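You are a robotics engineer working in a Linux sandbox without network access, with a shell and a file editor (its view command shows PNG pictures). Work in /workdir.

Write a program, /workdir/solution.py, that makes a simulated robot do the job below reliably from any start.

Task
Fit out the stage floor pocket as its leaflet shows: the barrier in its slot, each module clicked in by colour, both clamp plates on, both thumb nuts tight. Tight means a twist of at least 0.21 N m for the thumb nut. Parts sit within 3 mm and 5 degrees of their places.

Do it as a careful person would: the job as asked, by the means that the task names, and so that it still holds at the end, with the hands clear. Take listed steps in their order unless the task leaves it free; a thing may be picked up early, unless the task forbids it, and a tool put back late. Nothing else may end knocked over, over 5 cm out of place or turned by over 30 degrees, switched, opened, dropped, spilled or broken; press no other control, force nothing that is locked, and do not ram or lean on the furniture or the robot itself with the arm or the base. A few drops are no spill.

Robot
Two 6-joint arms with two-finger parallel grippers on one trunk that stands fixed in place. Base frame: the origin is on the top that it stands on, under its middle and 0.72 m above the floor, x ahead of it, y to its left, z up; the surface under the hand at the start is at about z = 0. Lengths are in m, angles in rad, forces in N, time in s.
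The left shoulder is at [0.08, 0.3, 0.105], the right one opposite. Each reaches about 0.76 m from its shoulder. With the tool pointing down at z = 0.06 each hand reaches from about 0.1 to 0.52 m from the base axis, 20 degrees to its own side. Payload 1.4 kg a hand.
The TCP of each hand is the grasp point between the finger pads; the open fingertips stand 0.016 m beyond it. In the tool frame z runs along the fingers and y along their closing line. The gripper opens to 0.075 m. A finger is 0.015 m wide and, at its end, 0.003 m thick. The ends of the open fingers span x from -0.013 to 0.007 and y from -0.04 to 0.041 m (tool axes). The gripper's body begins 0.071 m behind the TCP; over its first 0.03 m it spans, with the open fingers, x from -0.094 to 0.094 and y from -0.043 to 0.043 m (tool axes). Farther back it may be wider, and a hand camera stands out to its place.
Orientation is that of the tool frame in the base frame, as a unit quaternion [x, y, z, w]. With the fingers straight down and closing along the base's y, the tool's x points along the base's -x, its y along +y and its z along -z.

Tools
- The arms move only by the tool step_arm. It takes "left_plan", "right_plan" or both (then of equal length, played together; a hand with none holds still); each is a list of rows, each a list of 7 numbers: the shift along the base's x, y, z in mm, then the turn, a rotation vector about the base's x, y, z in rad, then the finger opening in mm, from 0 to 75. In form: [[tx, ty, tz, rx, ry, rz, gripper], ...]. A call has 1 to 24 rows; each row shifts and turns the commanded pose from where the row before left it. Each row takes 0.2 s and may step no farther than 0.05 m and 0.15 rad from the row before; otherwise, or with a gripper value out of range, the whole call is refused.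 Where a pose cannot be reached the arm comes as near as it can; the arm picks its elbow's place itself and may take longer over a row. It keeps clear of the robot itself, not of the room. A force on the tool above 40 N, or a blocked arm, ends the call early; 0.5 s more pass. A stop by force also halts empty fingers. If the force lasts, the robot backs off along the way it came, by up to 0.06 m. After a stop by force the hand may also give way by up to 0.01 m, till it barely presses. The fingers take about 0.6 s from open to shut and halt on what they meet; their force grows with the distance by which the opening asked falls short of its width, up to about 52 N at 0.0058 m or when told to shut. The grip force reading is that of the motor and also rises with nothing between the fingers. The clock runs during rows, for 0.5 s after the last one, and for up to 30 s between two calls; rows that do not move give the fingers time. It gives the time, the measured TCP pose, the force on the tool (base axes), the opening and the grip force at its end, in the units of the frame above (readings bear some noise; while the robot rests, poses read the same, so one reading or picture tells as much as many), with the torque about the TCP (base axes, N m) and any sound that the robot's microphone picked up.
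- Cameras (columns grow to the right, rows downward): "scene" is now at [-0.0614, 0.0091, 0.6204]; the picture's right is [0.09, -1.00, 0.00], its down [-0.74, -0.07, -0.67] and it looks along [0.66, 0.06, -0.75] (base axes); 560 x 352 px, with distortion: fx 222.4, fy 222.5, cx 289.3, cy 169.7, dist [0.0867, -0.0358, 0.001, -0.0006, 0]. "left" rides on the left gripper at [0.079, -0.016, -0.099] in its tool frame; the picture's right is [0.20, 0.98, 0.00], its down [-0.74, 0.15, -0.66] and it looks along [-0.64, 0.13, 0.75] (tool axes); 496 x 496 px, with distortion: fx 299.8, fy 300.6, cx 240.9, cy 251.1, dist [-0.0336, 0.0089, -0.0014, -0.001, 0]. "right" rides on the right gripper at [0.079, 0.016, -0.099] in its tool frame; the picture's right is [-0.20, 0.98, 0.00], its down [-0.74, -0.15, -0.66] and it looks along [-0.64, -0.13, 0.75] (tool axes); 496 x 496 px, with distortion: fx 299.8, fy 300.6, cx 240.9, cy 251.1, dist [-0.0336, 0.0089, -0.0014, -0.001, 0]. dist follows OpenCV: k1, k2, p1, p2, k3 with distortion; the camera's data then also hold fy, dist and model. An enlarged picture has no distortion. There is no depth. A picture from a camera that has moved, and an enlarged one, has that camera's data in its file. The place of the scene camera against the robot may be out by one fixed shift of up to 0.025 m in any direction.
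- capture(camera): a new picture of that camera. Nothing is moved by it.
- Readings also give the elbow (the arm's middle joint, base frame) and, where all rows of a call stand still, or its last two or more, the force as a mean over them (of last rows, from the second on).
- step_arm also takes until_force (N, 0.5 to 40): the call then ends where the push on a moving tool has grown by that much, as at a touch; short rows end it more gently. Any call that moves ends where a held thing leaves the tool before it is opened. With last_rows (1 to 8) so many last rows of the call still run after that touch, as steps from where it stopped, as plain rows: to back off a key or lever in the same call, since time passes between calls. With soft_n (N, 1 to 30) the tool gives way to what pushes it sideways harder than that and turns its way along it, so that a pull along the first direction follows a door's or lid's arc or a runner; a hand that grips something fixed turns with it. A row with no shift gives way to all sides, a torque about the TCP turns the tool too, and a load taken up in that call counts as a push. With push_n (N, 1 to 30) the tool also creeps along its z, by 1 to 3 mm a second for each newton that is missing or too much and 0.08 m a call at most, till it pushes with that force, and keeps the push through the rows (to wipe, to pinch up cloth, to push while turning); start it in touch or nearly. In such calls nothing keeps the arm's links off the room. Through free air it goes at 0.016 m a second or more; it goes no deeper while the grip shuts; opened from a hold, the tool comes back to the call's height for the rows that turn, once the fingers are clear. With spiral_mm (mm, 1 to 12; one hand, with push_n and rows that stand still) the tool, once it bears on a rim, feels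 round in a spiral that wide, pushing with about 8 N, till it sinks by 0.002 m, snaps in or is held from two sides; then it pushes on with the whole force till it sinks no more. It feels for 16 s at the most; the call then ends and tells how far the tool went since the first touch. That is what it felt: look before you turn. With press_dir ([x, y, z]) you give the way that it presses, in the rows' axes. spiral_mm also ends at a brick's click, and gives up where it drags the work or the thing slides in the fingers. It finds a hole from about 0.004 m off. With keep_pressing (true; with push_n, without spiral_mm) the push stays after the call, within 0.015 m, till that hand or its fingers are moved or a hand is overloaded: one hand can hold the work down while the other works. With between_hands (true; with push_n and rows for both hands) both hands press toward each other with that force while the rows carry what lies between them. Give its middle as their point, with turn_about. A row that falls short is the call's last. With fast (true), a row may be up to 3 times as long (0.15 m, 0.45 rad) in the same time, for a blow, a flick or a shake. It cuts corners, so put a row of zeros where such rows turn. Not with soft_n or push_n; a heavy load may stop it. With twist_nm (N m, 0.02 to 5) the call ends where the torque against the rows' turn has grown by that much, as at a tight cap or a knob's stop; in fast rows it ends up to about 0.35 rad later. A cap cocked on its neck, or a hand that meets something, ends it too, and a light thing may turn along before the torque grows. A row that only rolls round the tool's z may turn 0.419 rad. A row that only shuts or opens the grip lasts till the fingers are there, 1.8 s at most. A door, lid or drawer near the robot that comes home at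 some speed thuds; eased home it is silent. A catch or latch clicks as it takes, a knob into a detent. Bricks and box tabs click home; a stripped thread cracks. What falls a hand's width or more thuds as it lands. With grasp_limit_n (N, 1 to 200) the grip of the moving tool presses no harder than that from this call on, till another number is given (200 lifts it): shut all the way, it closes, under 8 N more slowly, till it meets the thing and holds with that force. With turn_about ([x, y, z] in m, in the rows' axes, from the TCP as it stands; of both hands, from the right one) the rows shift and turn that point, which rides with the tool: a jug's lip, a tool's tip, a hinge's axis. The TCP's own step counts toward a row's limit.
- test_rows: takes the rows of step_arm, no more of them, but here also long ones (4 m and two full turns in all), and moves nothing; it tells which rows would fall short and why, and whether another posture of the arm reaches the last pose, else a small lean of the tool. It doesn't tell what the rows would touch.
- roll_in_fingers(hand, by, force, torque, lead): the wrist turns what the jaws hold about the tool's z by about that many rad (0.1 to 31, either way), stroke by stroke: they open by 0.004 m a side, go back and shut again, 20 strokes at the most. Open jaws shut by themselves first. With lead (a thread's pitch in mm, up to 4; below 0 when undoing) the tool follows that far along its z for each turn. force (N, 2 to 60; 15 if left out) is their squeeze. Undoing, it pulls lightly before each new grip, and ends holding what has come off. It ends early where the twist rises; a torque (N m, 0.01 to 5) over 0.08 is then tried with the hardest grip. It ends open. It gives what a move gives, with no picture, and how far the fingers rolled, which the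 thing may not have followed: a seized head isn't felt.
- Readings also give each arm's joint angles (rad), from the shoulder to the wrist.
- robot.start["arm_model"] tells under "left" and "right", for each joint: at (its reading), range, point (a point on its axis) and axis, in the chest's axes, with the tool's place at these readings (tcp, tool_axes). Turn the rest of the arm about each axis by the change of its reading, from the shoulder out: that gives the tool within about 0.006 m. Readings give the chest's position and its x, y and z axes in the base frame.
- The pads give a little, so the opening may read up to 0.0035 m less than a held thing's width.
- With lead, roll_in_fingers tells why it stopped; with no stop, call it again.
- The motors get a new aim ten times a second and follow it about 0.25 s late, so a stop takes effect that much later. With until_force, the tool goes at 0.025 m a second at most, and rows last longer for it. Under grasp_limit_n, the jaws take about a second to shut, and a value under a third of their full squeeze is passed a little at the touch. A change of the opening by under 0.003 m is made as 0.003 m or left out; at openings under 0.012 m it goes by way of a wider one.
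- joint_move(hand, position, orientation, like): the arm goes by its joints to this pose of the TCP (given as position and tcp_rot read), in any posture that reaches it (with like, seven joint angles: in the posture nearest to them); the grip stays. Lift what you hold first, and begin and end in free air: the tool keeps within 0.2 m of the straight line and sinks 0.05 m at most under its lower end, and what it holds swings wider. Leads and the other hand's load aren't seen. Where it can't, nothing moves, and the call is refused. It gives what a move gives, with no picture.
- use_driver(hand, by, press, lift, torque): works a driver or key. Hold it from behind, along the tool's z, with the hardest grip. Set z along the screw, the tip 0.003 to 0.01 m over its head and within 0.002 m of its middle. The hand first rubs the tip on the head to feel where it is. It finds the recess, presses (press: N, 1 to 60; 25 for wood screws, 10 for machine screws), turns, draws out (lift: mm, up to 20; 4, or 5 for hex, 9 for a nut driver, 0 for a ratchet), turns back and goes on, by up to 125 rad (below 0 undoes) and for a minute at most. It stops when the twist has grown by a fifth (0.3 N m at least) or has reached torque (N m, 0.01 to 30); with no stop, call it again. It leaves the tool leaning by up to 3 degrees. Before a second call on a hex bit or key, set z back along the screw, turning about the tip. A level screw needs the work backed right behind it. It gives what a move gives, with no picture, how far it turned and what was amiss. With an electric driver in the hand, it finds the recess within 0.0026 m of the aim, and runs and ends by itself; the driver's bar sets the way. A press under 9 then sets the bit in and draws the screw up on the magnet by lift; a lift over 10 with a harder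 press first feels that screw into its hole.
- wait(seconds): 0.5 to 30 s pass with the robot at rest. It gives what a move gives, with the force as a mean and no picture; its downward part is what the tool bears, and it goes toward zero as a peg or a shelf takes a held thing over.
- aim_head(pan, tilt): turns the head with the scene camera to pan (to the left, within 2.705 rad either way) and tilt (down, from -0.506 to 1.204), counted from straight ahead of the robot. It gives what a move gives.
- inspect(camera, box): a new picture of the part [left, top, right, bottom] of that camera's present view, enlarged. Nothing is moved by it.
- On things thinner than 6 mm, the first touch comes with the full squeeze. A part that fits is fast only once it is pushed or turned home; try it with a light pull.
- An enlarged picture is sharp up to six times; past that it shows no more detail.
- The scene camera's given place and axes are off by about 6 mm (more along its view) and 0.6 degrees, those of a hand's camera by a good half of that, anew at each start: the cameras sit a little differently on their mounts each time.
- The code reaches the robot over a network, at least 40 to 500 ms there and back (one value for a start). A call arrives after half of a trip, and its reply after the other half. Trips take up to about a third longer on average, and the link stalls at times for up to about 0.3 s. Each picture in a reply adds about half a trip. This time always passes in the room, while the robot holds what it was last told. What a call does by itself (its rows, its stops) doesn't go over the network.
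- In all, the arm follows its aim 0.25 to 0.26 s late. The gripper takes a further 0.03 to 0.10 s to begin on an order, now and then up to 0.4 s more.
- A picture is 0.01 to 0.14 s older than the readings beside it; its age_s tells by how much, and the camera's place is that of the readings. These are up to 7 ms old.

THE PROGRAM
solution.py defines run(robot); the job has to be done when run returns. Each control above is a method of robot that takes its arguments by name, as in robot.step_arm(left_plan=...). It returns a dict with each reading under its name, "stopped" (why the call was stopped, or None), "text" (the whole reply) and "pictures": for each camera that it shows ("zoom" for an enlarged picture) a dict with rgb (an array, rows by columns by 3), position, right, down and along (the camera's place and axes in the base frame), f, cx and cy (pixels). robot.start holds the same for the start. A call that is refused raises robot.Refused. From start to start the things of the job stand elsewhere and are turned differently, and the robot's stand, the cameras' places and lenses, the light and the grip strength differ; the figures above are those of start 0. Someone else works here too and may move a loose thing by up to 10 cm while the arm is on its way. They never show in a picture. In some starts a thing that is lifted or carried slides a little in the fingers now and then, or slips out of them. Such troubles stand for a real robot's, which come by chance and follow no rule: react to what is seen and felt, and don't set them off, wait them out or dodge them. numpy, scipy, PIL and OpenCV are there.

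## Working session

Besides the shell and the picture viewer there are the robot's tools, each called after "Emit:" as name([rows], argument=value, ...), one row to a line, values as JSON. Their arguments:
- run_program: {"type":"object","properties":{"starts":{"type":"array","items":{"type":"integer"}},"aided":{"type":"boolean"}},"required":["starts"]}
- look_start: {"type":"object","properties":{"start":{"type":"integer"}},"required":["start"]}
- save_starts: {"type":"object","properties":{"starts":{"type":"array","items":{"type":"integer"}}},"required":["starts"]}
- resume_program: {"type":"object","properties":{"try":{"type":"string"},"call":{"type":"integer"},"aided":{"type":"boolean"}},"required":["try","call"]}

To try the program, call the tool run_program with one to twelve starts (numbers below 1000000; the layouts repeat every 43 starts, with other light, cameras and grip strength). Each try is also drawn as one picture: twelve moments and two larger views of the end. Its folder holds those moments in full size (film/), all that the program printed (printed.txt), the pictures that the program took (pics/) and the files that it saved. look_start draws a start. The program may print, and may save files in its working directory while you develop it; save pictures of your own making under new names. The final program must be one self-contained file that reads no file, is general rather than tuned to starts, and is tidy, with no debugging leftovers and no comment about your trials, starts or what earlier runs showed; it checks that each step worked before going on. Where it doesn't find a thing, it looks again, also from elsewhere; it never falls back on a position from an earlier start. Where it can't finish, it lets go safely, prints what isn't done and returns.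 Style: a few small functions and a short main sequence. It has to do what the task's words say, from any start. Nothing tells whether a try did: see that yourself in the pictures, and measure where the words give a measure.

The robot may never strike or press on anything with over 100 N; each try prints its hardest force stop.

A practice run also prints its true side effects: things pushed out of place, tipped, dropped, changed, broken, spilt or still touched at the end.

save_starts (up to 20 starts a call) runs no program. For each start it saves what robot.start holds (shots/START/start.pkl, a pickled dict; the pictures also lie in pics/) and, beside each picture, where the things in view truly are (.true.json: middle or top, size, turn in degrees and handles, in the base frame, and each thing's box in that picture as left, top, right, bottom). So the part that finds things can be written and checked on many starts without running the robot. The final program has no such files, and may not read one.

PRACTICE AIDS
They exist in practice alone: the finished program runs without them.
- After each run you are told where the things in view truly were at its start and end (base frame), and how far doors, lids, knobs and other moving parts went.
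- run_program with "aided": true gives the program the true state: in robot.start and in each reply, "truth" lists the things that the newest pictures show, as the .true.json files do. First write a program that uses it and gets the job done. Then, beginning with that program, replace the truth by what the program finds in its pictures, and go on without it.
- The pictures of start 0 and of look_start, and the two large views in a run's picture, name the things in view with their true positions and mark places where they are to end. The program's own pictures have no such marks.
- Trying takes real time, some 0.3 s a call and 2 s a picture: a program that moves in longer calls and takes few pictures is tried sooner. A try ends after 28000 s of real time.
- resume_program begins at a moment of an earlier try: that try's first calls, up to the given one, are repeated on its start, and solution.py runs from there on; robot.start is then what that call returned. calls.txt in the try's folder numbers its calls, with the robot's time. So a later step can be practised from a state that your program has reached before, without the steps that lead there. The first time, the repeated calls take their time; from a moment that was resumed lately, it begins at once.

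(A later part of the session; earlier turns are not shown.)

```bash
cd /workdir; cat src/e_way.py src/f_find.py src/g_cell.py
```

```text
# ---------------------------------------------------------------- finding the way

def clearance(arm, q, things, gap=None, enough=30):
    """The least distance from the hand, and from what it holds, to the things, the robot and the table."""
    tool = arm.tool(q)
    checks = [(Thing(hand_shape(arm.side, round(max(arm.opening, arm.gap) if gap is None else gap)), tool), [])]
    if arm.held and gap is None:
        upper_arm = Thing(UPPER_ARM, arm.base @ links(arm.side, q + arm.offset)[0])
        checks.append((Thing(arm.held.shape, tool @ arm.grasp), [upper_arm]))
    for body, more in checks:
        enough = min(enough, 2.5 * carry(body.at, body.shape.corners)[:, 2].min())
        for thing in things + arm.fixtures() + more:
            if norm(body.middle() - thing.middle()) < body.shape.radius + thing.shape.radius + enough:
                enough = min(enough, gap_between(body, thing, max(enough, 1)))
    return enough


def straight(arm, start, end, step=8):
    """Joint angles along a straight move of the tool."""
    whole = change(start, end)
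    count = int(max(norm(whole[:3]), 150 * norm(whole[3:])) / step) + 1
    return [arm.reach(moved(start, whole * share)) for share in np.arange(1, count + 1) / count]


def way_out(arm, q, height, radius):
    """Joint angles from q on: straight up to that height, then in to that distance from the arm's foot."""
    start = arm.tool(q)
    over = raised(start, max(height - start[2, 3], 0))
    out = (over[:3, 3] - arm.foot()) * (1, 1, 0)
    inside = pose(-unit(out) * max(norm(out) - radius, 0)) @ over
    return [q] + [q for a, b in ((start, over), (over, inside)) if norm(a - b) > 1 for q in straight(arm, a, b, 20)]


def thinned(path, count):
    return [path[k] for k in np.unique(np.linspace(0, len(path) - 1, count).round().astype(int))]


def route(arm, goal, things):
    """A way for the joints to the goal: up, across and down, as low and as direct as is safe."""
    tight = min(clearance(arm, q, things, enough=7) for q in (arm.q, goal))
    found = []
    for radius, height in itertools.product((900, 330, 230), (0, 90, 120, 150, 190, 250)):
        out, back = way_out(arm, arm.q, height, radius), way_out(arm, goal, height, radius)
        across = list(np.linspace(out[-1], back[-1], int(np.abs(back[-1] - out[-1]).max() / 0.08) + 2))
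        room = 20
        for q in across:
            room = room if room < -3 else min(room, clearance(arm, q, things, enough=20))
        if room >= -3:
            scrape = tight - 2 - min(clearance(arm, q, things, enough=7) for q in out + back)
            path = out[1:-1] + across + back[-2::-1]
            if scrape < 5 and not arm.refusals(thinned(path, 24), arm.opening):
                found.append((min(room, 20 if scrape <= 0 else -scrape), -len(found), path))
                if found[-1][0] >= 20:
                    break
    if not found:
        raise Trouble("there is no free way")
    note("route", arm.name, max(found)[0], radius, height)  #dev
    return max(found)[2]


def pointing_down(place, bearing):
    """The tool's pose with the fingers straight down and the camera on that side."""
    return pose(place, bearing * Z) @ pose(turn=np.pi * X)
# ---------------------------------------------------------------- finding things

def sight_pocket(cell, arm, view, free=True):
    """Fit the pocket to a hand camera's picture, and so learn where that hand truly is."""
    others = cell.things(cell.pocket, *cell.fitted()) + [arm.body()]
    others += [Thing(arm.held.shape, arm.carried())] if arm.held else []
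    shape, eye = Assembly([cell.pocket] + cell.fitted()), view.at[:3, 3]
    if not arm.sightings:
        rough = find_pocket(view, (0, 0), 70, np.arange(-9, 10, 3) * DEG).at
        found = seek_edges(view, shape, rough, np.r_[4, 4, 7, np.array([2.5, 2.5, 1.5]) * DEG], others)
    elif len(shown_edges(view, shape, np.eye(4), others)[0]) < 120:
        return False
    else:
        found = seek_edges(view, shape, np.eye(4), (1.2 if free else 1.6) * arm.doubt(), others, eye)
    note("pocket", arm.name, found.support, found.count, change(view.at, inv(found.at) @ view.at) * D57)  #dev
    if found.support < 0.6 or found.count < 100:
        return False
    view.at = inv(found.at) @ view.at
    if free:
        arm.learn(view.at)
    arm.trust(view.at)
    return True


def deck_tint(view, others):
    """The colour cast of a picture, from the pocket's grey top."""
    points = np.array([(x, y, DECK) for x in (-125, -70, 70, 125) for y in (-60, -40, -10, 10, 40, 70)], float)
    pixels = view.pixels(points)
    pixels = pixels[view.within(pixels) & ~hidden(view.at[:3, 3], points, others)]
    grey = np.median(sample(view.rgb, pixels[None])[0], axis=0)
    return grey / grey.mean()


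def lying_poses(shape, ways):
    """The shape's poses, over the origin, in these ways of lying."""
    for tip, lean, repeat, height in ways:
        at = pose(turn=lean * DEG * Y) @ pose(turn=tip * DEG * X) @ pose(-shape.middle)
        at = raised(at, height - carry(at, shape.corners)[:, 2].min())
        for yaw in np.arange(0, repeat, 15 if shape.radius < 50 else 3) * DEG:
            yield pose(turn=yaw * Z) @ at


def colour_votes(view, colour, blind):
    """Votes for the colour where these things are not; on the grey pocket only what is brighter counts as white."""
    votes = np.where(covered(view, blind), 0, view.votes(colour)).astype(np.float32)
    if colour == "white":
        light, deck = view.rgb.mean(2), covered(view, [Thing(POCKET, np.eye(4))])
        brighter = light[deck] / np.percentile(np.r_[light[deck], 100], 65) - 1.1
        votes[deck] = np.minimum(votes[deck], np.clip(5 * brighter, 0, 1))
    return votes


def detect(view, part, blind, ways, near=None, askew=False):
    """Things like that part that lie in one of these ways in the picture, the best first."""
    shape, votes = part.shape, colour_votes(view, part.colour, blind)
    mask = cv2.morphologyEx((votes > 0).astype(np.uint8), cv2.MORPH_OPEN, np.ones((2, 2)))
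    _, _, stats, centres = cv2.connectedComponentsWithStats(mask)
    poses, found = list(lying_poses(shape, ways)), []
    for (*_, width, height, area), centre in zip(stats[1:], centres[1:]):
        place = view.on_level(centre, carry(poses[0], shape.middle)[2])
        scale = view.scale(place)
        slide = min(max(width, height) / scale / 2, 150)
        away = norm(place[:2]) - 520 if near is None else norm(place[:2] - near[:2])
        if area > 0.12 * shape.area * scale ** 2 and away < 130 + slide:
            tries = [pose(view.on_level(centre, carry(at, shape.middle)[2]) * (1, 1, 0)) @ at for at in poses]
            tries = sorted((match_outline(view, votes, shape, at, slide) for at in tries), reverse=True)
            count = 40 if askew else 24 if shape.blanks else 8
            found += [refine(view, votes, shape, m.at, blind, askew) for m in tries[:count] if m.support > 0.15]
    for match, empty in itertools.product(found, part.not_at):
        if norm(view.pixels(carry(match.at, shape.middle)) - view.pixels(empty)) < 25 * view.scale(empty):
            match.support -= 0.15
    best = []
    for match in sorted(found, reverse=True):
        if all(norm(carry(match.at, shape.middle) - carry(m.at, shape.middle)) > shape.radius for m in best):
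            best.append(match)
    return best


def looseness(shape, at, askew):
    """How far out a first guess of the pose of a lying thing may be."""
    if not askew:
        return 4, 4, 2, 0.4 * DEG, 0.4 * DEG, min(4 / shape.radius, 10 * DEG)
    turns = np.minimum(5 / norm(np.ptp(shape.corners, axis=0) / 2 * (1 - np.eye(3)), axis=1), 9 * DEG)
    return np.kron(np.eye(2), at[:3, :3]) * np.r_[5, 5, 5, turns]


def rated(view, votes, shape, fit, others):
    """The fit, with a support that sums up what edges and colour say for it."""
    usual = len(shape.edges(np.array([300, 400, 900])))
    edges = (2 * fit.support - 1) * min(fit.count / usual, 1.1)
    flaws = sum(blotches(view, fit.at @ side, others) for side in shape.blanks)
    return Match(fit.at, (edges + match_outline(view, votes, shape, fit.at, 0).support) / 2 - flaws, fit.count)


def refine(view, votes, shape, at, others, askew=False):
    """Fit a lying thing, first by its colour and then by its edges."""
    at = match_outline(view, votes, shape, at, 12).at
    reach = int(np.clip(5 * view.scale(at[:3, 3]), 4, 9))
    return rated(view, votes, shape, match_edges(view, shape, at, looseness(shape, at, askew), others, reach), others)


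def has_moved(view, part, blind):
    """Whether the place where the part is known to lie is in sight, and does not show it so."""
    pixels = view.pixels(carry(part.at, part.shape.probes))
    in_sight = view.within(pixels) & (sample(covered(view, blind).astype(np.uint8), pixels[None])[0] == 0)
    found = refine(view, colour_votes(view, part.colour, blind), part.shape, part.at, blind)
    note("moved?", part, in_sight.mean(), found.support, apart(found.at, part.at, part.shape))  #dev
    return in_sight.mean() > 0.5 and (found.support < part.certain - 0.15 or apart(found.at, part.at, part.shape) > 9)


def lookalikes(part, others):
    """Those of the things that may show the part's colour, and on which it does not lie."""
    return [thing for thing in others if thing.colour in (None, part.colour) and thing.shape is not POCKET]


def detect_askew(view, part, others, heights, near):
    """The best match for a part that has fallen on or against other things, its lowest point at such a height."""
    ways = [(*way, height) for height in heights for way in part.askew]
    found = detect(view, part, lookalikes(part, others), ways, near, askew=True)
    note("askew", part, [round(float(m.support), 2) for m in found[:4]], found[0].at if found else None)  #dev
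    return max(found, default=Match(None))


def settled(view, shape, at, things):
    """The pose moved along the line of sight, to as low as the table and these things let it be."""
    eye, lowest = view.at[:3, 3], carry(at, shape.corners)[:, 2].min()
    ray = carry(at, shape.middle) - eye
    for height in range(0, 90, 2):
        there = Thing(shape, pose(ray * (height - lowest) / ray[2]) @ at)
        if min(gap_between(there, thing, 5) for thing in things) > -2:
            if not hidden(eye, there.middle()[None], things).any():
                break
    return there.at


def levelled(part, at, surely=False):
    """The pose in which the part lies squarely on the table or on its stand, if it is nearly so."""
    up = np.round(at[2, :3]) if np.abs(at[2, :3]).max() > 0.9 else at[2, :3]
    square = turn_about(carry(at, part.shape.middle), np.cross(at[:3, :3] @ up, Z)) @ at
    lowest = carry(square, part.shape.corners)[:, 2].min()
    on_stand = up[2] == 1 and part.laid_at - lowest < (8 if part.source is None else part.laid_at / 2)
    square = raised(square, on_stand * part.laid_at - lowest)
    return square if surely or apart(at, square, part.shape) < 12 and up @ at[2, :3] > 0.985 else at


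def apart(first, second, shape):
    """How far the shape's farthest corner moves between two poses."""
    return norm(carry(first, shape.corners) - carry(second, shape.corners), axis=1).max()


def blotches(view, side, others):
    """How far the square round the origin of that frame falls short of being blank."""
    points = carry(side, np.stack(np.meshgrid(range(-12, 13, 2), range(-12, 13, 2), [0]), -1)[:, :, 0])
    pixels, flat = view.pixels(points), points.reshape(-1, 3)
    if unit(view.at[:3, 3] - side[:3, 3]) @ side[:3, 2] < 0.45 or hidden(view.at[:3, 3], flat[::6], others).any():
        return 0
    light = sample(view.rgb, pixels).max(2)
    dips = 1 - (light + 25) / (cv2.medianBlur(light, 5) + 25)
    return min(np.clip(dips - 0.1, 0, 0.2).sum() / 3, 0.4)


def find_leaflet(view, blind):
    """The leaflet's pose, from where its white sheet meets the table behind the pocket."""
    votes = colour_votes(view, "white", blind)
    tries = [match_outline(view, votes, LEAFLET, pose((0, 165, 0), yaw * DEG * Z), 220)
             for yaw in range(-30, 31, 3)]
    return max(match_outline(view, votes, LEAFLET, match.at, 40) for match in tries)
# ---------------------------------------------------------------- the workplace

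class Cell:
    """The robot and all that it knows of the table."""

    def __init__(self, robot):
        self.robot, self.pocket, self.strays = robot, Thing(POCKET, np.eye(4)), []
        self.leaflet = self.whole = self.overview = self.head_doubt = self.table = self.attempt = None
        self.base = inv(self.locate_pocket())
        self.arms = [Arm(robot, name, self.base) for name in SIDES]
        modules = [Module(WHITE_MODULE if colour == "white" else MODULE, colour)
                   for colour in sorted(sum(LABELS.values(), ()))]
        self.parts = ([Barrier(BARRIER, "red")] + modules
                      + [Nut(NUT, "purple") for _ in LABELS] + [Plate(PLATE, "dark") for _ in LABELS])

    def locate_pocket(self):
        """The pocket's pose in the robot's base frame."""
        for pan in 0, 0.6, -0.6:
            self.robot.aim_head(pan=pan, tilt=0.9)
            view = View(self.robot.capture(camera="scene")["pictures"]["scene"])
            rough = find_pocket(view, (400, 0), 450, np.arange(0, 360, 4) * DEG)
            found = seek_edges(view, POCKET, rough.at, (4, 4, 8, 0.01, 0.01, 0.03))
            if found.support > 0.6:
                return pose(found.at[:3, 3] * (1, 1, 0), turn_of(found.at)[2] * Z)
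        raise Trouble("the pocket is not to be seen")

    def fitted(self):
        return [part for part in self.parts if part.seat is not None]

    def things(self, *apart):
        """All that is known to stand on the table, apart from these and from what the hands hold."""
        apart += tuple(arm.held for arm in self.arms)
        things = [self.pocket, self.leaflet] + self.strays + [part.under for part in self.parts] + self.parts
        return [thing for thing in things if thing and thing.at is not None and thing not in apart]

    def robot_body(self):
        return self.arms[0].fixtures() + [limb for arm in self.arms for limb in arm.limbs()]

    def may_lie(self, part, at):
        """Whether the part would so be ahead of the robot, not far from the pocket, and not sunk in it."""
        sunk = (abs(carry(at, part.shape.probes)) < (129, 74, 16)).all(1).any()
        return (inv(self.base) @ at)[0, 3] > 0 and norm(at[:2, 3]) < 600 and not sunk

    def other(self, arm):
        return self.arms[arm is self.arms[0]]

    def travel(self, arm, goal):
        """Take this arm to the goal; the other one is parked first, unless it holds something out."""
        other = self.other(arm)
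        if goal is not PARKED:
            self.park(other)
        things = self.things() + ([] if other.is_parked() else other.limbs())
        things += [Thing(other.held.shape, other.carried())] if other.held else []
        for _ in range(3):
            path = route(arm, goal, things)
            arm.play = np.zeros(6)
            if arm.follow(path):
                return
        raise Trouble("the arm was stopped on its way")

    def park(self, *arms):
        for arm in arms:
            if not (arm.is_parked() or arm.held):
                self.travel(arm, PARKED)

    def reluctance(self, arm, postures):
        """A cost for postures that come close to the robot itself: it is asked about them, and about one closer."""
        hand = Thing(hand_shape(arm.side, 75), arm.tool(postures[-1]))
        nearest = min(arm.fixtures(), key=lambda thing: gap_between(hand, thing, 70))
        if gap_between(hand, nearest, 70) >= 70:
            return 0
        self.park(self.other(arm))
        closer = pose(10 * unit((nearest.at[:3, 3] - hand.middle()) * (1, 1, 0)))
        margin = [arm.reach(closer @ arm.tool(q)) for q in postures[::-1]]
        refused = arm.refusals(list(np.linspace(arm.q, postures[0], 12)[1:-1]) + postures + margin, 75)
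        return np.inf if set(refused) & set(range(10, 10 + len(postures))) else 8 * (max(refused, default=0) >= 10)

    def enlarge(self, corners, tile):
        """What the head camera sees between these corners, put together from tiles of that size."""
        pixels = self.whole.pixels(corners)
        low, high = pixels.min(0).clip(0, self.whole.size), pixels.max(0).clip(0, self.whole.size)
        tile = np.minimum(np.round(self.whole.focal[0] * np.array(tile)), high - low)
        starts = [np.linspace(a, b - c, int((b - a - 8.1) / (c - 8)) + 1) for a, b, c in zip(low, high, tile)]
        boxes = [np.r_[start, start + tile].astype(int).tolist() for start in itertools.product(*starts)]
        view = View(stitch([self.robot.inspect(camera="scene", box=box)["pictures"]["zoom"] for box in boxes]))
        view.at, view.tint = self.whole.at, self.whole.tint
        held = [Thing(arm.held.shape, arm.carried()) for arm in self.arms if arm.held]
        found = seek_edges(view, Assembly([self.pocket] + self.fitted()), np.eye(4),
                           self.head_doubt, self.robot_body() + held, view.at[:3, 3])
        note("head view", len(boxes), found.support, found.count, change(view.at, inv(found.at) @ view.at) * D57)  #dev
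        if found.support > 0.5:
            view.at = self.whole.at = inv(found.at) @ view.at
            self.head_doubt = np.minimum(self.head_doubt, (1.5, 1.5, 1.5, 0.002, 0.002, 0.002))
        return view

    def close_up(self):
        """The pocket as the head camera sees it, enlarged."""
        return self.enlarge(box((-140, -85, 20), (140, 85, 100)).corners, (0.8, 0.5))

    def photograph(self, aside):
        """The table as the head camera sees it, enlarged."""
        ahead = carry(inv(self.base), (aside, -40, 0)) + 60 * X
        self.robot.aim_head(pan=float(np.arctan2(ahead[1], ahead[0])), tilt=float(np.arctan2(620, norm(ahead))))
        self.whole = View(self.robot.capture(camera="scene")["pictures"]["scene"])
        self.whole.at, self.head_doubt = self.base @ self.whole.given, (6, 6, 6, 0.009, 0.009, 0.009)
        view = self.enlarge(oblong(aside, -60, 0, 1040, 640), (0.8, 0.5))
        view.tint = self.whole.tint = self.overview.tint if self.overview else deck_tint(view, self.robot_body())
        return view

    def follow_pocket(self):
        """If the pocket has been moved since the head last turned, move the frame of all poses with it."""
        view = View(self.robot.capture(camera="scene")["pictures"]["scene"])
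        view.at, shape = self.whole.at, Assembly([self.pocket] + self.fitted())
        kept, *tries = (seek_edges(view, shape, np.eye(4), (size, size, 0.1, 1e-3, 1e-3, size / 400), self.robot_body())
                        for size in (1, 8, 25, 60))
        found = max(tries)
        note("follow", kept.support, found.support, found.at)  #dev
        if found.support > max(kept.support + 0.1, 0.7):
            back = inv(pose(found.at[:3, 3] * (1, 1, 0), turn_of(found.at)[2] * Z))
            self.base = back @ self.base
            for thing in self.things(self.pocket, *self.fitted()):
                thing.at = back @ thing.at
            for arm in self.arms:
                arm.base, arm.rough_base = back @ arm.base, back @ arm.rough_base
                arm.sightings = [(q, back @ at) for q, at in arm.sightings]

    def survey(self, aside=0):
        """Map the loose parts with the head camera; after the first time they may also have fallen over."""
        self.park(*self.arms)
        self.strays, again = [], self.overview is not None
        if again:
            self.follow_pocket()
        view = self.photograph(aside)
        blind = [self.pocket] + self.robot_body() + self.fitted()
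        self.overview, self.leaflet = view, self.leaflet or Thing(LEAFLET, find_leaflet(view, blind).at)
        blind.append(self.leaflet)
        loose = sorted((part for part in self.parts if part.seat is None), key=lambda part: part.colour not in PAINTS)
        for part in loose:
            if part.at is not None and has_moved(view, part, blind):
                part.at = None
        blind += [part for part in loose if part.at is not None]
        for _, alike in itertools.groupby([part for part in loose if part.at is None], str):
            alike = list(alike)
            found = detect(view, alike[0], blind, alike[0].ways(again))
            found = [m for m in found if m.support > alike[0].certain and self.may_lie(alike[0], m.at)]
            for part, match in zip(alike, found):
                part.put(levelled(part, match.at, surely=True))
                note("found", part, match.support, part.at)  #dev
                blind.append(part)
        self.table = (view.votes("wood") > -0.5) | covered(view, self.robot_body() + self.things(self.leaflet))

    def look_for_fallen(self, part, seat):
        """The overview's best match for a part that has fallen into its seat, or on or against other things."""
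        view, others = self.overview, self.things() + self.robot_body()
        checkpoint(self, f"lost{STATE['n']}", part=self.parts.index(part), seat=seat, truth=STATE.get("truth"))  #dev
        seated = seek_edges(view, part.shape, raised(seat, 5), (2, 1.5 * part.relief, 6, 0.02, 0.05, 0.02), others)
        blind = lookalikes(part, others)
        score = rated(view, colour_votes(view, part.colour, blind), part.shape, seated, blind).support
        found = detect_askew(view, part, others, [30], part.fell)
        note("fallen seated", seated.support, seated.count, score, seated.at)  #dev
        if seated.support > 0.7 and score > found.support - 0.25:
            return Match(seated.at, 1)
        if found.at is not None:
            found.at = settled(view, part.shape, found.at, self.things(self.pocket) + [Thing(WALLS, np.eye(4))])
        return found

    def look_around(self, part):
        """Yields the hand cameras' matches for a part: from round where it fell, and then from all over the table."""
        looks = []
        if part.fell is not None:
            arm = min(self.arms, key=lambda arm: norm(arm.foot() - part.fell))
            toward = np.arctan2(*(arm.foot() - part.fell)[1::-1])
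            looks += [(arm, part.fell * (1, 1, 0) + 150 * Z, toward + swing) for swing in (0, 1.3, -1.3)]
        for swing, arm in itertools.product((-0.6, 0.3, 1.1, -1.4), self.arms):
            bearing = turn_of(self.base)[2] + swing * arm.side
            looks.append((arm, arm.foot() + carry(pose(turn=bearing * Z), (200, 0, 190)), bearing + np.pi))
        for arm, place, bearing in looks:
            with contextlib.suppress(Trouble):
                self.travel(arm, arm.reach(pointing_down(place, bearing)))
            view = arm.capture()
            sight_pocket(self, arm, view)
            others = [arm.body()] + arm.fixtures() + self.things()
            yield max(detect(view, part, others, part.ways(True)), default=Match(None))
            if part.fell is not None:
                yield detect_askew(view, part, others, (0, 35, 65), part.fell)

    def search(self, part, *hints):
        """Look around till the part is found. Of one that has fallen, a fainter match will do as time goes on."""
        best = Match(None)
        for count, found in enumerate(itertools.chain(hints, self.look_around(part))):
            note("search", count, part, found.support, found.at)  #dev
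            if found.support > best.support and self.may_lie(part, found.at):
                best = found
            if best.support > part.certain * (1 - count / 40 * (part.fell is not None)):
                part.put(levelled(part, best.at))
                note("searched", part, part.at, part.middle(), "true", true_of(self, part))  #dev
                return

    def find(self, name, seat):
        """The loose part of that name to take next; looks again while one of them is missing."""
        alike = [part for part in self.parts if str(part) == name and part.seat is None]
        for look in (lambda part: self.survey(), lambda part: self.search(part, self.look_for_fallen(part, seat)),
                     lambda part: self.survey(-250), lambda part: self.survey(250)):
            missing = [part for part in alike if part.at is None]
            if missing:
                missing[0].fell = next((part.fell for part in alike if part.fell is not None), None)
                look(missing[0])
        known = [part for part in alike if part.at is not None]
        if not known:
            raise Impasse(f"the {name} is not to be found")
        return min(known, key=lambda part: (part.lies_squarely(), norm(part.middle() - seat[:3, 3])))

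    def calibrate(self, arm):
        """Find the errors of the arm's joints, from looks at the pocket out of three directions."""
        toward = np.arctan2(*arm.foot()[1::-1])
        for swing, height in (0, 150), (-1, 170), (1, 130), (-0.5, 190), (0.5, 160):
            place = carry(pose(turn=toward * Z), (50 + 60 * np.cos(swing), 60 * np.sin(swing), height))
            if len(arm.sightings) < 3:
                with contextlib.suppress(Trouble):
                    self.travel(arm, arm.reach(pointing_down(place, toward + swing)))
                    view = arm.capture()
                    if sight_pocket(self, arm, view):
                        arm.tint = deck_tint(view, self.things(self.pocket) + [arm.body()])
        if not arm.sightings:
            raise Trouble(f"the {arm.name} hand's camera does not find the pocket")

    def free_spots(self, part, count):
        """Some places on bare table, roomy and far apart, each with the room round it."""
        places = np.array([(x, y, 0) for x in range(-540, 541, 20) for y in range(-400, 101, 20)], float)
        pixels = self.overview.pixels(places[:, None] + circle(0, 0, 0, 35, 8))
        wood = sample(self.table.astype(np.uint8), pixels) * self.overview.within(pixels)
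        things = self.things(part) + self.arms[0].fixtures()
        room = np.min([thing.shape.distance(carry(inv(thing.at), places + 10 * Z)) for thing in things], axis=0)
        near = np.min([norm(places - arm.foot(), axis=1) for arm in self.arms], axis=0)
        ahead = carry(inv(self.base), places)[:, 0]
        keep = (wood.mean(1) > 0.7) & (room > 55) & (ahead > 150) & (abs(near - 320) < 160)
        places, room, chosen = places[keep], room[keep], []
        for k in np.argsort(norm(places, axis=1) / 6 - np.minimum(room, 110)):
            if len(chosen) < count and all(norm(places[k] - places[other]) > 55 for other in chosen):
                chosen.append(k)
        return places[chosen], room[chosen]


def over_pocket(at):
    return abs(at[0, 3]) < 135 and abs(at[1, 3]) < 80
```

```bash
cd /workdir; cat src/g_plan.py src/h_hand.py
```

```text
# ---------------------------------------------------------------- choosing grips

ALOFT = 115  # how high a fallen barrier is passed from hand to hand
SLANTS = [pose(turn=tip * DEG * X) for tip in either_way(0, 55, 125)]  # how a part may be set down to topple flat


def extremes(tools):
    """The outermost points of the hand in these poses, by [..., axis, point]."""
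    return tools[..., :3, :3] @ np.transpose(HAND_EXTREMES) + tools[..., :3, 3:]


def strain(arm, tools):
    """A cost for tool poses near the arm's own foot, near its joints' limits, or like those that gave trouble."""
    q = arm.solve(tools)
    spare = np.minimum(q - LOW, HIGH - q) / (0.3, 0.3, 0.3, 0.15, 0.3, 0.25)
    to_foot = norm((extremes(tools) - arm.foot()[:, None])[..., :2, :], axis=-2).min(-1)
    cost = (np.clip(1 - spare, 0, 1) ** 2).sum(-1) * 3 + (np.maximum(125 - to_foot, 0) / 15) ** 2
    for tool in arm.shunned:
        cost += 5 * (norm((tools - tool) / (0.5, 0.5, 0.5, 70), axis=(-2, -1)) < 1)
    return np.where((spare > 0).all(-1), cost, np.inf)


def grip_costs(cell, part, places, holds, lift):
    """What speaks against holding the part so at these places, by [arm, place, hold]; obstacles apart."""
    tools = places[:, None] @ holds
    over = tools + lift * np.outer((0, 0, 1, 0), (0, 0, 0, 1))
    cost = np.array([np.maximum(strain(arm, tools), strain(arm, over)) for arm in cell.arms])
    from_above = (tools[..., 2, 2] < -0.6) & (extremes(tools)[..., 2, :].min(-1) > 5)
    cost += np.where(from_above, 2 * (1 + tools[..., 2, 2]), np.inf)
    return cost + abs(holds[:, 0, 3]) / 15 * isinstance(part, Plate)


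def passing_costs(cell, part, places, holds, giver):
    """As grip_costs, where that arm holds the part out from the side and the other takes its other end."""
    tools, cost = places[:, None] @ holds, grip_costs(cell, part, places, holds, 40)
    cost[cell.arms.index(giver)] = np.where(abs(tools[..., 2, 2]) < 0.4, strain(giver, tools), np.inf)
    leftward = (tools - places[:, None])[..., :3, 3] @ cell.base[:3, 1]
    return cost + np.where([leftward > 25, leftward < -25], 3 - abs(leftward) / 30, np.inf)


def obstacles(cell, part, place):
    """What a hand must keep clear of while it holds the part there."""
    return cell.things(part, cell.pocket) + [Thing(STUDS, np.eye(4)) if over_pocket(place) else cell.pocket]


def obstacle_cost(cell, arm, part, place, hold):
    """What the things round that place, and the robot itself, have against holding the part so."""
    others, gap = obstacles(cell, part, place), min(part.width(hold) + 12, 75)
    postures = [arm.reach(raised(place, height) @ hold) for height in (30, 0)]
    spare = min(clearance(arm, q, others, gap, 20) for q in postures)
    if place is not part.at and not over_pocket(place):
        spare = min([spare] + [gap_between(Thing(part.shape, place), thing) - 15 for thing in others + arm.fixtures()])
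    needed = -4 if place is part.at and part.fell is not None else 2.5
    if spare < needed or clearance(arm, postures[1], [cell.pocket], gap, 5) < -2:
        return np.inf
    return cell.reluctance(arm, postures) + (20 / spare - 1 if spare > 2.5 else 17 - 4 * spare)


def table_places(cell, part, ways):
    """Poses of the part on bare table, turned in these ways, and what each costs."""
    turns = [pose(turn=yaw * DEG * Z) @ way @ pose(-part.shape.middle) for way in ways for yaw in range(0, 360, 30)]
    turns = np.array([raised(at, -carry(at, part.shape.corners)[:, 2].min()) for at in turns])
    spots, room = cell.free_spots(part, 48 // len(ways))
    places = np.reshape([pose(spot) @ turns for spot in spots], (-1, 4, 4))
    return places, np.repeat(30 / room + norm(spots, axis=1) / 500, len(turns))


def restful_ways(part):
    """The turns in which the part may be laid down for another grip."""
    sides, upward = sorted(part.sides, key=lambda up: -up @ part.at[2, :3]), part.at[2, 2]
    if not isinstance(part, Barrier):
        sides = sides if upward < -0.5 else sides[:int(upward < 0.9)]
    ways = [] if isinstance(part, Barrier) and upward < 0.3 else [np.eye(4)]
    return ways + [pose(turn=np.pi / 2 * np.cross(up, Z)) for up in sides]


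def laying_costs(cell, part, holds, ways):
    """Places on bare table, and what speaks against laying the part down there, by [arm, place, hold]."""
    places, price = table_places(cell, part, ways)
    return list(places), [grip_costs(cell, part, places[k:k + 96], holds, 20) + price[k:k + 96, None]
                          for k in range(0, len(places), 96)]


def cheapest_moves(cost, seats):
    """The cheapest chain of moves (side, hold, from, to) from place 0 to one of the next so many places."""
    left = np.full(cost.shape[1], np.inf)
    left[1:1 + seats] = 0
    onward = []
    for _ in range(4):
        onward.append(cost + left[:, None])
        left = np.minimum(left, 8 + (cost + onward[-1].min(1, keepdims=True)).min((0, 2)))
    moves, place, total = [], 0, left[0]
    while np.isfinite(left[place]) and left[place] > 0:
        after = onward.pop()
        side, hold = np.unravel_index((cost[:, place] + after.min(1)).argmin(), after[:, 0].shape)
        moves.append((side, hold, place, after[side, :, hold].argmin()))
        place = moves[-1][3]
    return moves, total


def free_moves(cost, seats, obstacle, checked):
    """As cheapest_moves, with the obstacles reckoned in wherever they come to matter."""
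    best = [], np.inf
    for count in range(400):
        moves, total = cheapest_moves(cost, seats)
        if total >= best[1] - 0.5 - count / 20:
            break
        for end in {(side, place, hold) for side, hold, *ends in moves for place in ends} - checked:
            extra = obstacle(*end)
            cost[end] += extra
            total += extra
            checked.add(end)
        best = (moves, total) if total < best[1] else best
    return best


def taking_costs(cell, part, holds):
    """What taking the part costs by [arm, hold], and the tool's poses; these are skewed where reach is short."""
    for arm in cell.arms:
        if arm.held is part:
            cost = passing_costs(cell, part, part.at[None], holds, arm)[:, 0]
            cost[cell.arms.index(arm)] = np.inf
            return cost, np.array([holds, holds])
    skews = np.array([0, 5, -5, 10, -10, 15, -15])
    skewed = np.array([holds @ turn_about(12 * Z, skew * DEG * X) for skew in skews])
    cost = np.hstack([grip_costs(cell, part, part.at[None], some, 10) for some in skewed]) + abs(skews)[:, None] / 1.5
    return cost.min(1), skewed[cost.argmin(1), np.arange(len(holds))]


Move = collections.namedtuple("Move", "arm taking hold place")


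def plan_move(cell, part, seats):
    """The first move on the best way to one of the seats, regrips allowed for; else any move to bare table."""
    holds, places, checked = np.array(part.grips + part.shifts), [part.at] + seats, set()
    taking, takes = taking_costs(cell, part, holds)
    fitting = grip_costs(cell, part, np.array(seats), holds, part.lift) + 15 * (1 + holds[:, 2, 2])
    fitting[:, :, len(part.grips):] = np.inf

    def obstacle(side, place, hold):
        return obstacle_cost(cell, cell.arms[side], part, places[place], holds[hold] if place else takes[side, hold])

    cost = np.hstack([taking[:, None], fitting])
    moves, total = free_moves(cost, len(seats), obstacle, checked)
    if total > part.worth_a_relay:
        relays, more = laying_costs(cell, part, holds, restful_ways(part))
        places += relays
        if isinstance(part, Barrier):
            aloft = [cell.base @ pose((x, y, ALOFT), yaw * DEG * Z) for x in (200, 240, 280, 320)
                     for y in range(-160, 161, 40) for yaw in either_way(50, 70, 90, 110, 130)]
            more += [passing_costs(cell, part, np.array(aloft), holds, giver) for giver in cell.arms]
            places += 2 * aloft
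        moves = free_moves(np.hstack([cost] + more), len(seats), obstacle, checked)[0] or moves
    if not moves:
        places[1:], more = laying_costs(cell, part, holds, SLANTS)
        moves = free_moves(np.hstack([taking[:, None]] + more), len(places) - 1, obstacle, set())[0]
    if not moves:
        raise NoGrip(f"the {part} offers no grip")
    note("plan", part, len(checked), " ".join(f"{m[0]}:{m[1]}" for m in moves), places[moves[0][3]])  #dev
    side, hold, _, place = moves[0]
    return Move(cell.arms[side], takes[side, hold], holds[hold], places[place])


def crowding(cell, part, shift):
    """What speaks against drawing the part so far: things in its way, things round it then, and a long reach."""
    points = carry(part.at, part.shape.probes) + np.outer((0, 0.25, 0.5, 0.75, 1), shift)[:, None]
    room = np.min([thing.shape.distance(carry(inv(thing.at), points + 3 * Z))
                   for thing in cell.things(part) + cell.arms[0].fixtures()], axis=0)
    reach = min(norm(part.middle() + shift - arm.foot()) for arm in cell.arms)
    return 10 * max(min(room[0].min(), 0) - room.min() - 1, 0) - room[-1].clip(max=40).mean() + abs(reach - 330) / 12


def plan_drag(cell, part):
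    """An arm, its tool's pose with the shut fingertips on the part, and a shift that takes it into the open."""
    plumb = part.middle() + np.outer(range(40), Z)
    top = plumb[(part.shape.distance(carry(inv(part.at), plumb)) > 0).argmax()]
    tools = np.array([grip(top, yaw, pitch) for yaw in range(0, 360, 20) for pitch in either_way(0, 15, 30, 45)])
    shifts = np.vstack([circle(0, 0, 0, length)[1:] for length in (45, 90)])
    for shift in sorted(shifts, key=functools.partial(crowding, cell, part))[:8]:
        costs = [strain(arm, tools) + strain(arm, pose(shift) @ tools) + 8 * tools[:, 2, 2] for arm in cell.arms]
        for k in np.argsort(costs, axis=None)[:np.isfinite(costs).sum()]:
            arm, tool = cell.arms[k // len(tools)], tools[k % len(tools)]
            postures = [arm.solve(pose(share * shift) @ tool) for share in (0, 0.5, 1)]
            if all(clearance(arm, q, cell.things(part), 0, 5) > 1 for q in postures):
                note("drag", part, arm.name, tool, shift)  #dev
                return arm, tool, shift
    raise Trouble(f"no hand gets at the {part}")
# ---------------------------------------------------------------- taking and laying down

def look_at(view, part, others):
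    """The best match for a loose part in a hand camera's picture, near where it is thought to be."""
    square, shape = part.lies_squarely(), part.shape
    askew, blind = not square and part.relief == 1, others if square else lookalikes(part, others)
    votes = colour_votes(view, part.colour, blind)
    tracked = seek_edges(view, shape, part.at, looseness(shape, part.at, askew), others)
    plain, rivals = tracked.support > 0.72 and tracked.count > 50, []
    if plain:
        found = rated(view, votes, shape, tracked, blind)
    else:
        found = refine(view, votes, shape, match_outline(view, votes, shape, part.at, 20).at, blind, askew)
    if square and (found.support < 0.6 or shape.blanks):
        rivals += detect(view, part, others, part.ways(True), part.middle())
    if part.fell is not None and max([found] + rivals).support < 0.75:
        heights = {max(part.heights().min() + rise, 0) for rise in (-20, 0, 20)}
        rivals.append(detect_askew(view, part, others, heights, part.middle()))
    note("look", tracked.support, tracked.count, found.support, [round(float(m.support), 2) for m in rivals])  #dev
    found.support = max(found.support, 0.5 * plain)
    return max([found] + [rival for rival in rivals if rival.support > found.support + 0.1])


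def spot(cell, arm, part):
    """Find the loose part with the hand camera, and place the hand by it."""
    view, square = arm.capture(), part.lies_squarely()
    sight_pocket(cell, arm, view)
    others = cell.things(part, part.under)
    if square and hidden(view.at[:3, 3], carry(part.at, part.shape.probes), others).mean() > 0.6:
        return
    others += [arm.body(), cell.other(arm).body()]
    found = look_at(view, part, others)
    if found.support < 0.35:
        part.refute()
        raise Trouble(f"the {part} is not where it was seen")
    doubt = 4, 4, 4 * part.relief, 0.8 * DEG, 0.8 * DEG * part.relief, 4 / part.shape.radius
    fit = match_edges(view, part.shape, found.at, np.kron(np.eye(2), heading(found.at)) * doubt, others, 4)
    note("spot", part, found.support, fit.support, fit.count, change(part.at, fit.at) * D57, fit.at)  #dev
    at = levelled(part, fit.at, surely=square and part.fell is None)
    shift = part.middle() - carry(at, part.shape.middle)
    part.put(pose(shift * (1, 1, 0)) @ at if square and norm(shift) < 15 else at)
    arm.trust(part.at @ inv(fit.at) @ view.at)


def heading(at):
    """Level axes with x the way that this pose's x points."""
    return pose(turn=np.arctan2(at[1, 0], at[0, 0]) * Z)[:3, :3]


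def check_grasp(arm, view, firmness=0.2):
    """Find in the picture how the part lies between the fingers, and whether it has slid."""
    part, tool, others = arm.held, arm.tool(), [arm.body()]
    axes = np.kron(np.eye(2), tool[:3, :3]) * (1, 1, part.relief, 1, part.relief, 1)
    kept = match_edges(view, part.shape, arm.carried(), firmness * axes * (1, 0.5, 1, 0.005, 0.01, 0.005),
                       others, 3, pivot=tool[:3, 3])
    slid = seek_wider(view, part.shape, arm.carried(), axes * (3, 0.8, 3, 0.012, 0.06, 0.012), others, tool[:3, 3])
    note("grasp", part, kept.support, slid.support, kept.count, arm.gap, change(arm.grasp, inv(tool) @ kept.at) * D57, change(arm.grasp, inv(tool) @ slid.at) * D57)  #dev
    if slid.support > max(kept.support + 0.1, 0.45):
        arm.grasp = inv(tool) @ slid.at
    elif firmness >= 1 and kept.support > 0.4:
        arm.grasp = inv(tool) @ kept.at


def approach(cell, part, seats):
    """Bring an open hand round the part, by a grip that leads toward one of the seats."""
    for _ in range(4):
        move, planned = plan_move(cell, part, seats), part.at
        arm, taking = move.arm, move.taking
        cell.attempt = arm, part.at @ taking
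        arm.opening = min(part.width(taking) + 24, 75)
        cell.travel(arm, arm.reach(raised(part.at @ taking, 60)))
        spot(cell, arm, part)
        if apart(planned, part.at, part.shape) < 10:
            arm.opening = widest_opening(cell, arm, part, taking)
            arm.go(raised(part.at @ taking, 25))
            spot(cell, arm, part)
            if apart(planned, part.at, part.shape) < 12:
                arm.go(part.at @ taking)
                return move
    raise Trouble(f"the {part} does not stay where it is seen")


def widest_opening(cell, arm, part, hold):
    """How wide the fingers can be round the part without coming near its neighbours."""
    q, others = arm.solve(part.at @ hold), obstacles(cell, part, part.at)
    gaps = [min(part.width(hold) + margin, 75) for margin in (24, 18, 12)]
    return max(gaps, key=lambda gap: clearance(arm, q, others, gap, 5))


def shut_on(arm, part, tool, hold):
    """Close the fingers, which should stand at that pose, on the part; on a thin one they go down to the table."""
    thin = part.heights().max() - carry(tool, 16 * Z)[2] < 6.5
    note("at grip", change(tool, arm.tool()) * D57, thin)  #dev
    if thin or change(tool, arm.tool())[2] > 2:
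        arm.go(raised(tool, -3 if thin else -1), step=3)
    if change(tool, arm.tool())[2] > 10:
        raise Trouble(f"something is in the way of the {part}")
    arm.open(0)
    note("closed", arm.gap, part.width(hold), arm.reply[arm.name + "_finger_force"], change(tool, arm.tool()) * D57)  #dev
    if arm.gap < 0.6 or abs(arm.gap + 1.5 - part.width(hold)) > 4:
        if part.fell is not None:
            part.refute()
        raise Trouble(f"the fingers missed the {part}")
    arm.take(part, hold[:3, 1])


def pick(cell, part, seats):
    """Take the part up, from where it lies or from the other hand; gives the arm and the part's next place."""
    arm, taking, hold, place = approach(cell, part, seats)
    shut_on(arm, part, part.at @ taking, hold)
    giver, part.source, part.not_at = cell.other(arm), part.at, []
    if giver.held:
        giver.held = None
        giver.open(giver.gap + 20)
        giver.go(giver.tool() @ pose(-50 * Z))
    for other in cell.parts:
        other.fell = None if other.at is not None else other.fell
    start = arm.carried()
    if not arm.bring(raised(start, 45)) or change(start, arm.carried())[2] < 15:
        let_go(arm)
        raise Trouble(f"the {part} does not come up")
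    check_grasp(arm, arm.capture(), 1)
    return arm, place


def let_go(arm, margin=16):
    """Open the fingers and lift them clear."""
    arm.relax()
    if arm.held:
        arm.held.at, arm.held = levelled(arm.held, arm.carried()), None
    arm.open(arm.gap + margin)
    arm.go(raised(arm.tool(), 45))


def hold_out(cell, arm, place):
    cell.travel(arm, arm.reach(place @ inv(arm.grasp)))
    check_grasp(arm, arm.capture())
    arm.held.at = arm.carried()


def lay_down(cell, arm, place):
    part = arm.held
    cell.travel(arm, arm.reach(raised(place, 25) @ inv(arm.grasp)))
    check_grasp(arm, arm.capture())
    arm.bring(raised(place, 8), raised(place, -6), step=3, push=-2 * Z)
    note("laid", change(place, arm.carried()) * D57)  #dev
    if min(Thing(part.shape, arm.carried()).heights().min(), carry(arm.tool(), 16 * Z)[2]) > 10:
        cell.strays.append(Thing(part.shape, place))
        raise Trouble(f"there is no room for the {part} on the table")
    let_go(arm, 22)
    if not part.lies_squarely():
        part.lose(part.middle())


def draw_out(cell, part):
    """Draw a part that offers no grip into the open, with the shut fingertips pressed on it."""
    (arm, tool, shift), planned = plan_drag(cell, part), part.at
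    cell.attempt, arm.opening, part.fell = (arm, tool), 50, part.middle()
    cell.travel(arm, arm.reach(raised(tool, 60)))
    spot(cell, arm, part)
    if apart(planned, part.at, part.shape) < 12:
        tool = pose(part.middle() - carry(planned, part.shape.middle)) @ tool
        arm.shunned.append(tool)
        arm.open(0)
        arm.go(raised(tool, 15))
        arm.go(raised(tool, -2), step=3, push=-6 * Z)
        arm.go(pose(shift - 2 * Z) @ tool, step=3, push=3 * unit(shift) - 6 * Z)
        note("dragged", change(pose(shift) @ tool, arm.tool()) * D57, arm.force)  #dev
        let_go(arm, 0)
        part.lose(part.middle() + shift)


def put_aside(cell, arm):
    """Lay what the hand holds on bare table, as it is gripped; or back where it was taken from."""
    part, hold = arm.held, inv(arm.grasp)
    arm.relax()
    arm.bring(raised(arm.carried(), np.clip(130 - arm.tool()[2, 3], 0, 50)))
    part.at = arm.carried()
    places, costs = laying_costs(cell, part, hold[None], restful_ways(part) + SLANTS[1:4:2])
    cost = np.hstack(costs)[cell.arms.index(arm), :, 0]
    roomy = (places[k] for k in np.argsort(cost)[:np.isfinite(cost).sum()]
             if obstacle_cost(cell, arm, part, places[k], hold) < 4)
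    usable = part.source[2, 3] < 40 and not over_pocket(part.source) and not cell.strays
    place = part.source if usable else next(roomy, None)
    if place is None:
        raise Trouble(f"there is no room for the {part} on the table")
    lay_down(cell, arm, place)


def recover(cell):
    """After trouble: lift an empty hand out of the work, and lay down what a hand still holds."""
    for arm in sorted(cell.arms, key=lambda arm: arm.held is not None):
        for _ in range(3):
            with contextlib.suppress(Trouble):
                if arm.held:
                    put_aside(cell, arm)
        with contextlib.suppress(Trouble):
            if arm.held:
                arm.bring(raised(arm.carried(), -Thing(arm.held.shape, arm.carried()).heights().min()), until_force=15)
        with contextlib.suppress(Trouble):
            if not arm.is_parked() and (arm.held or arm.tool()[2, 3] < 150):
                let_go(arm, 10)
```

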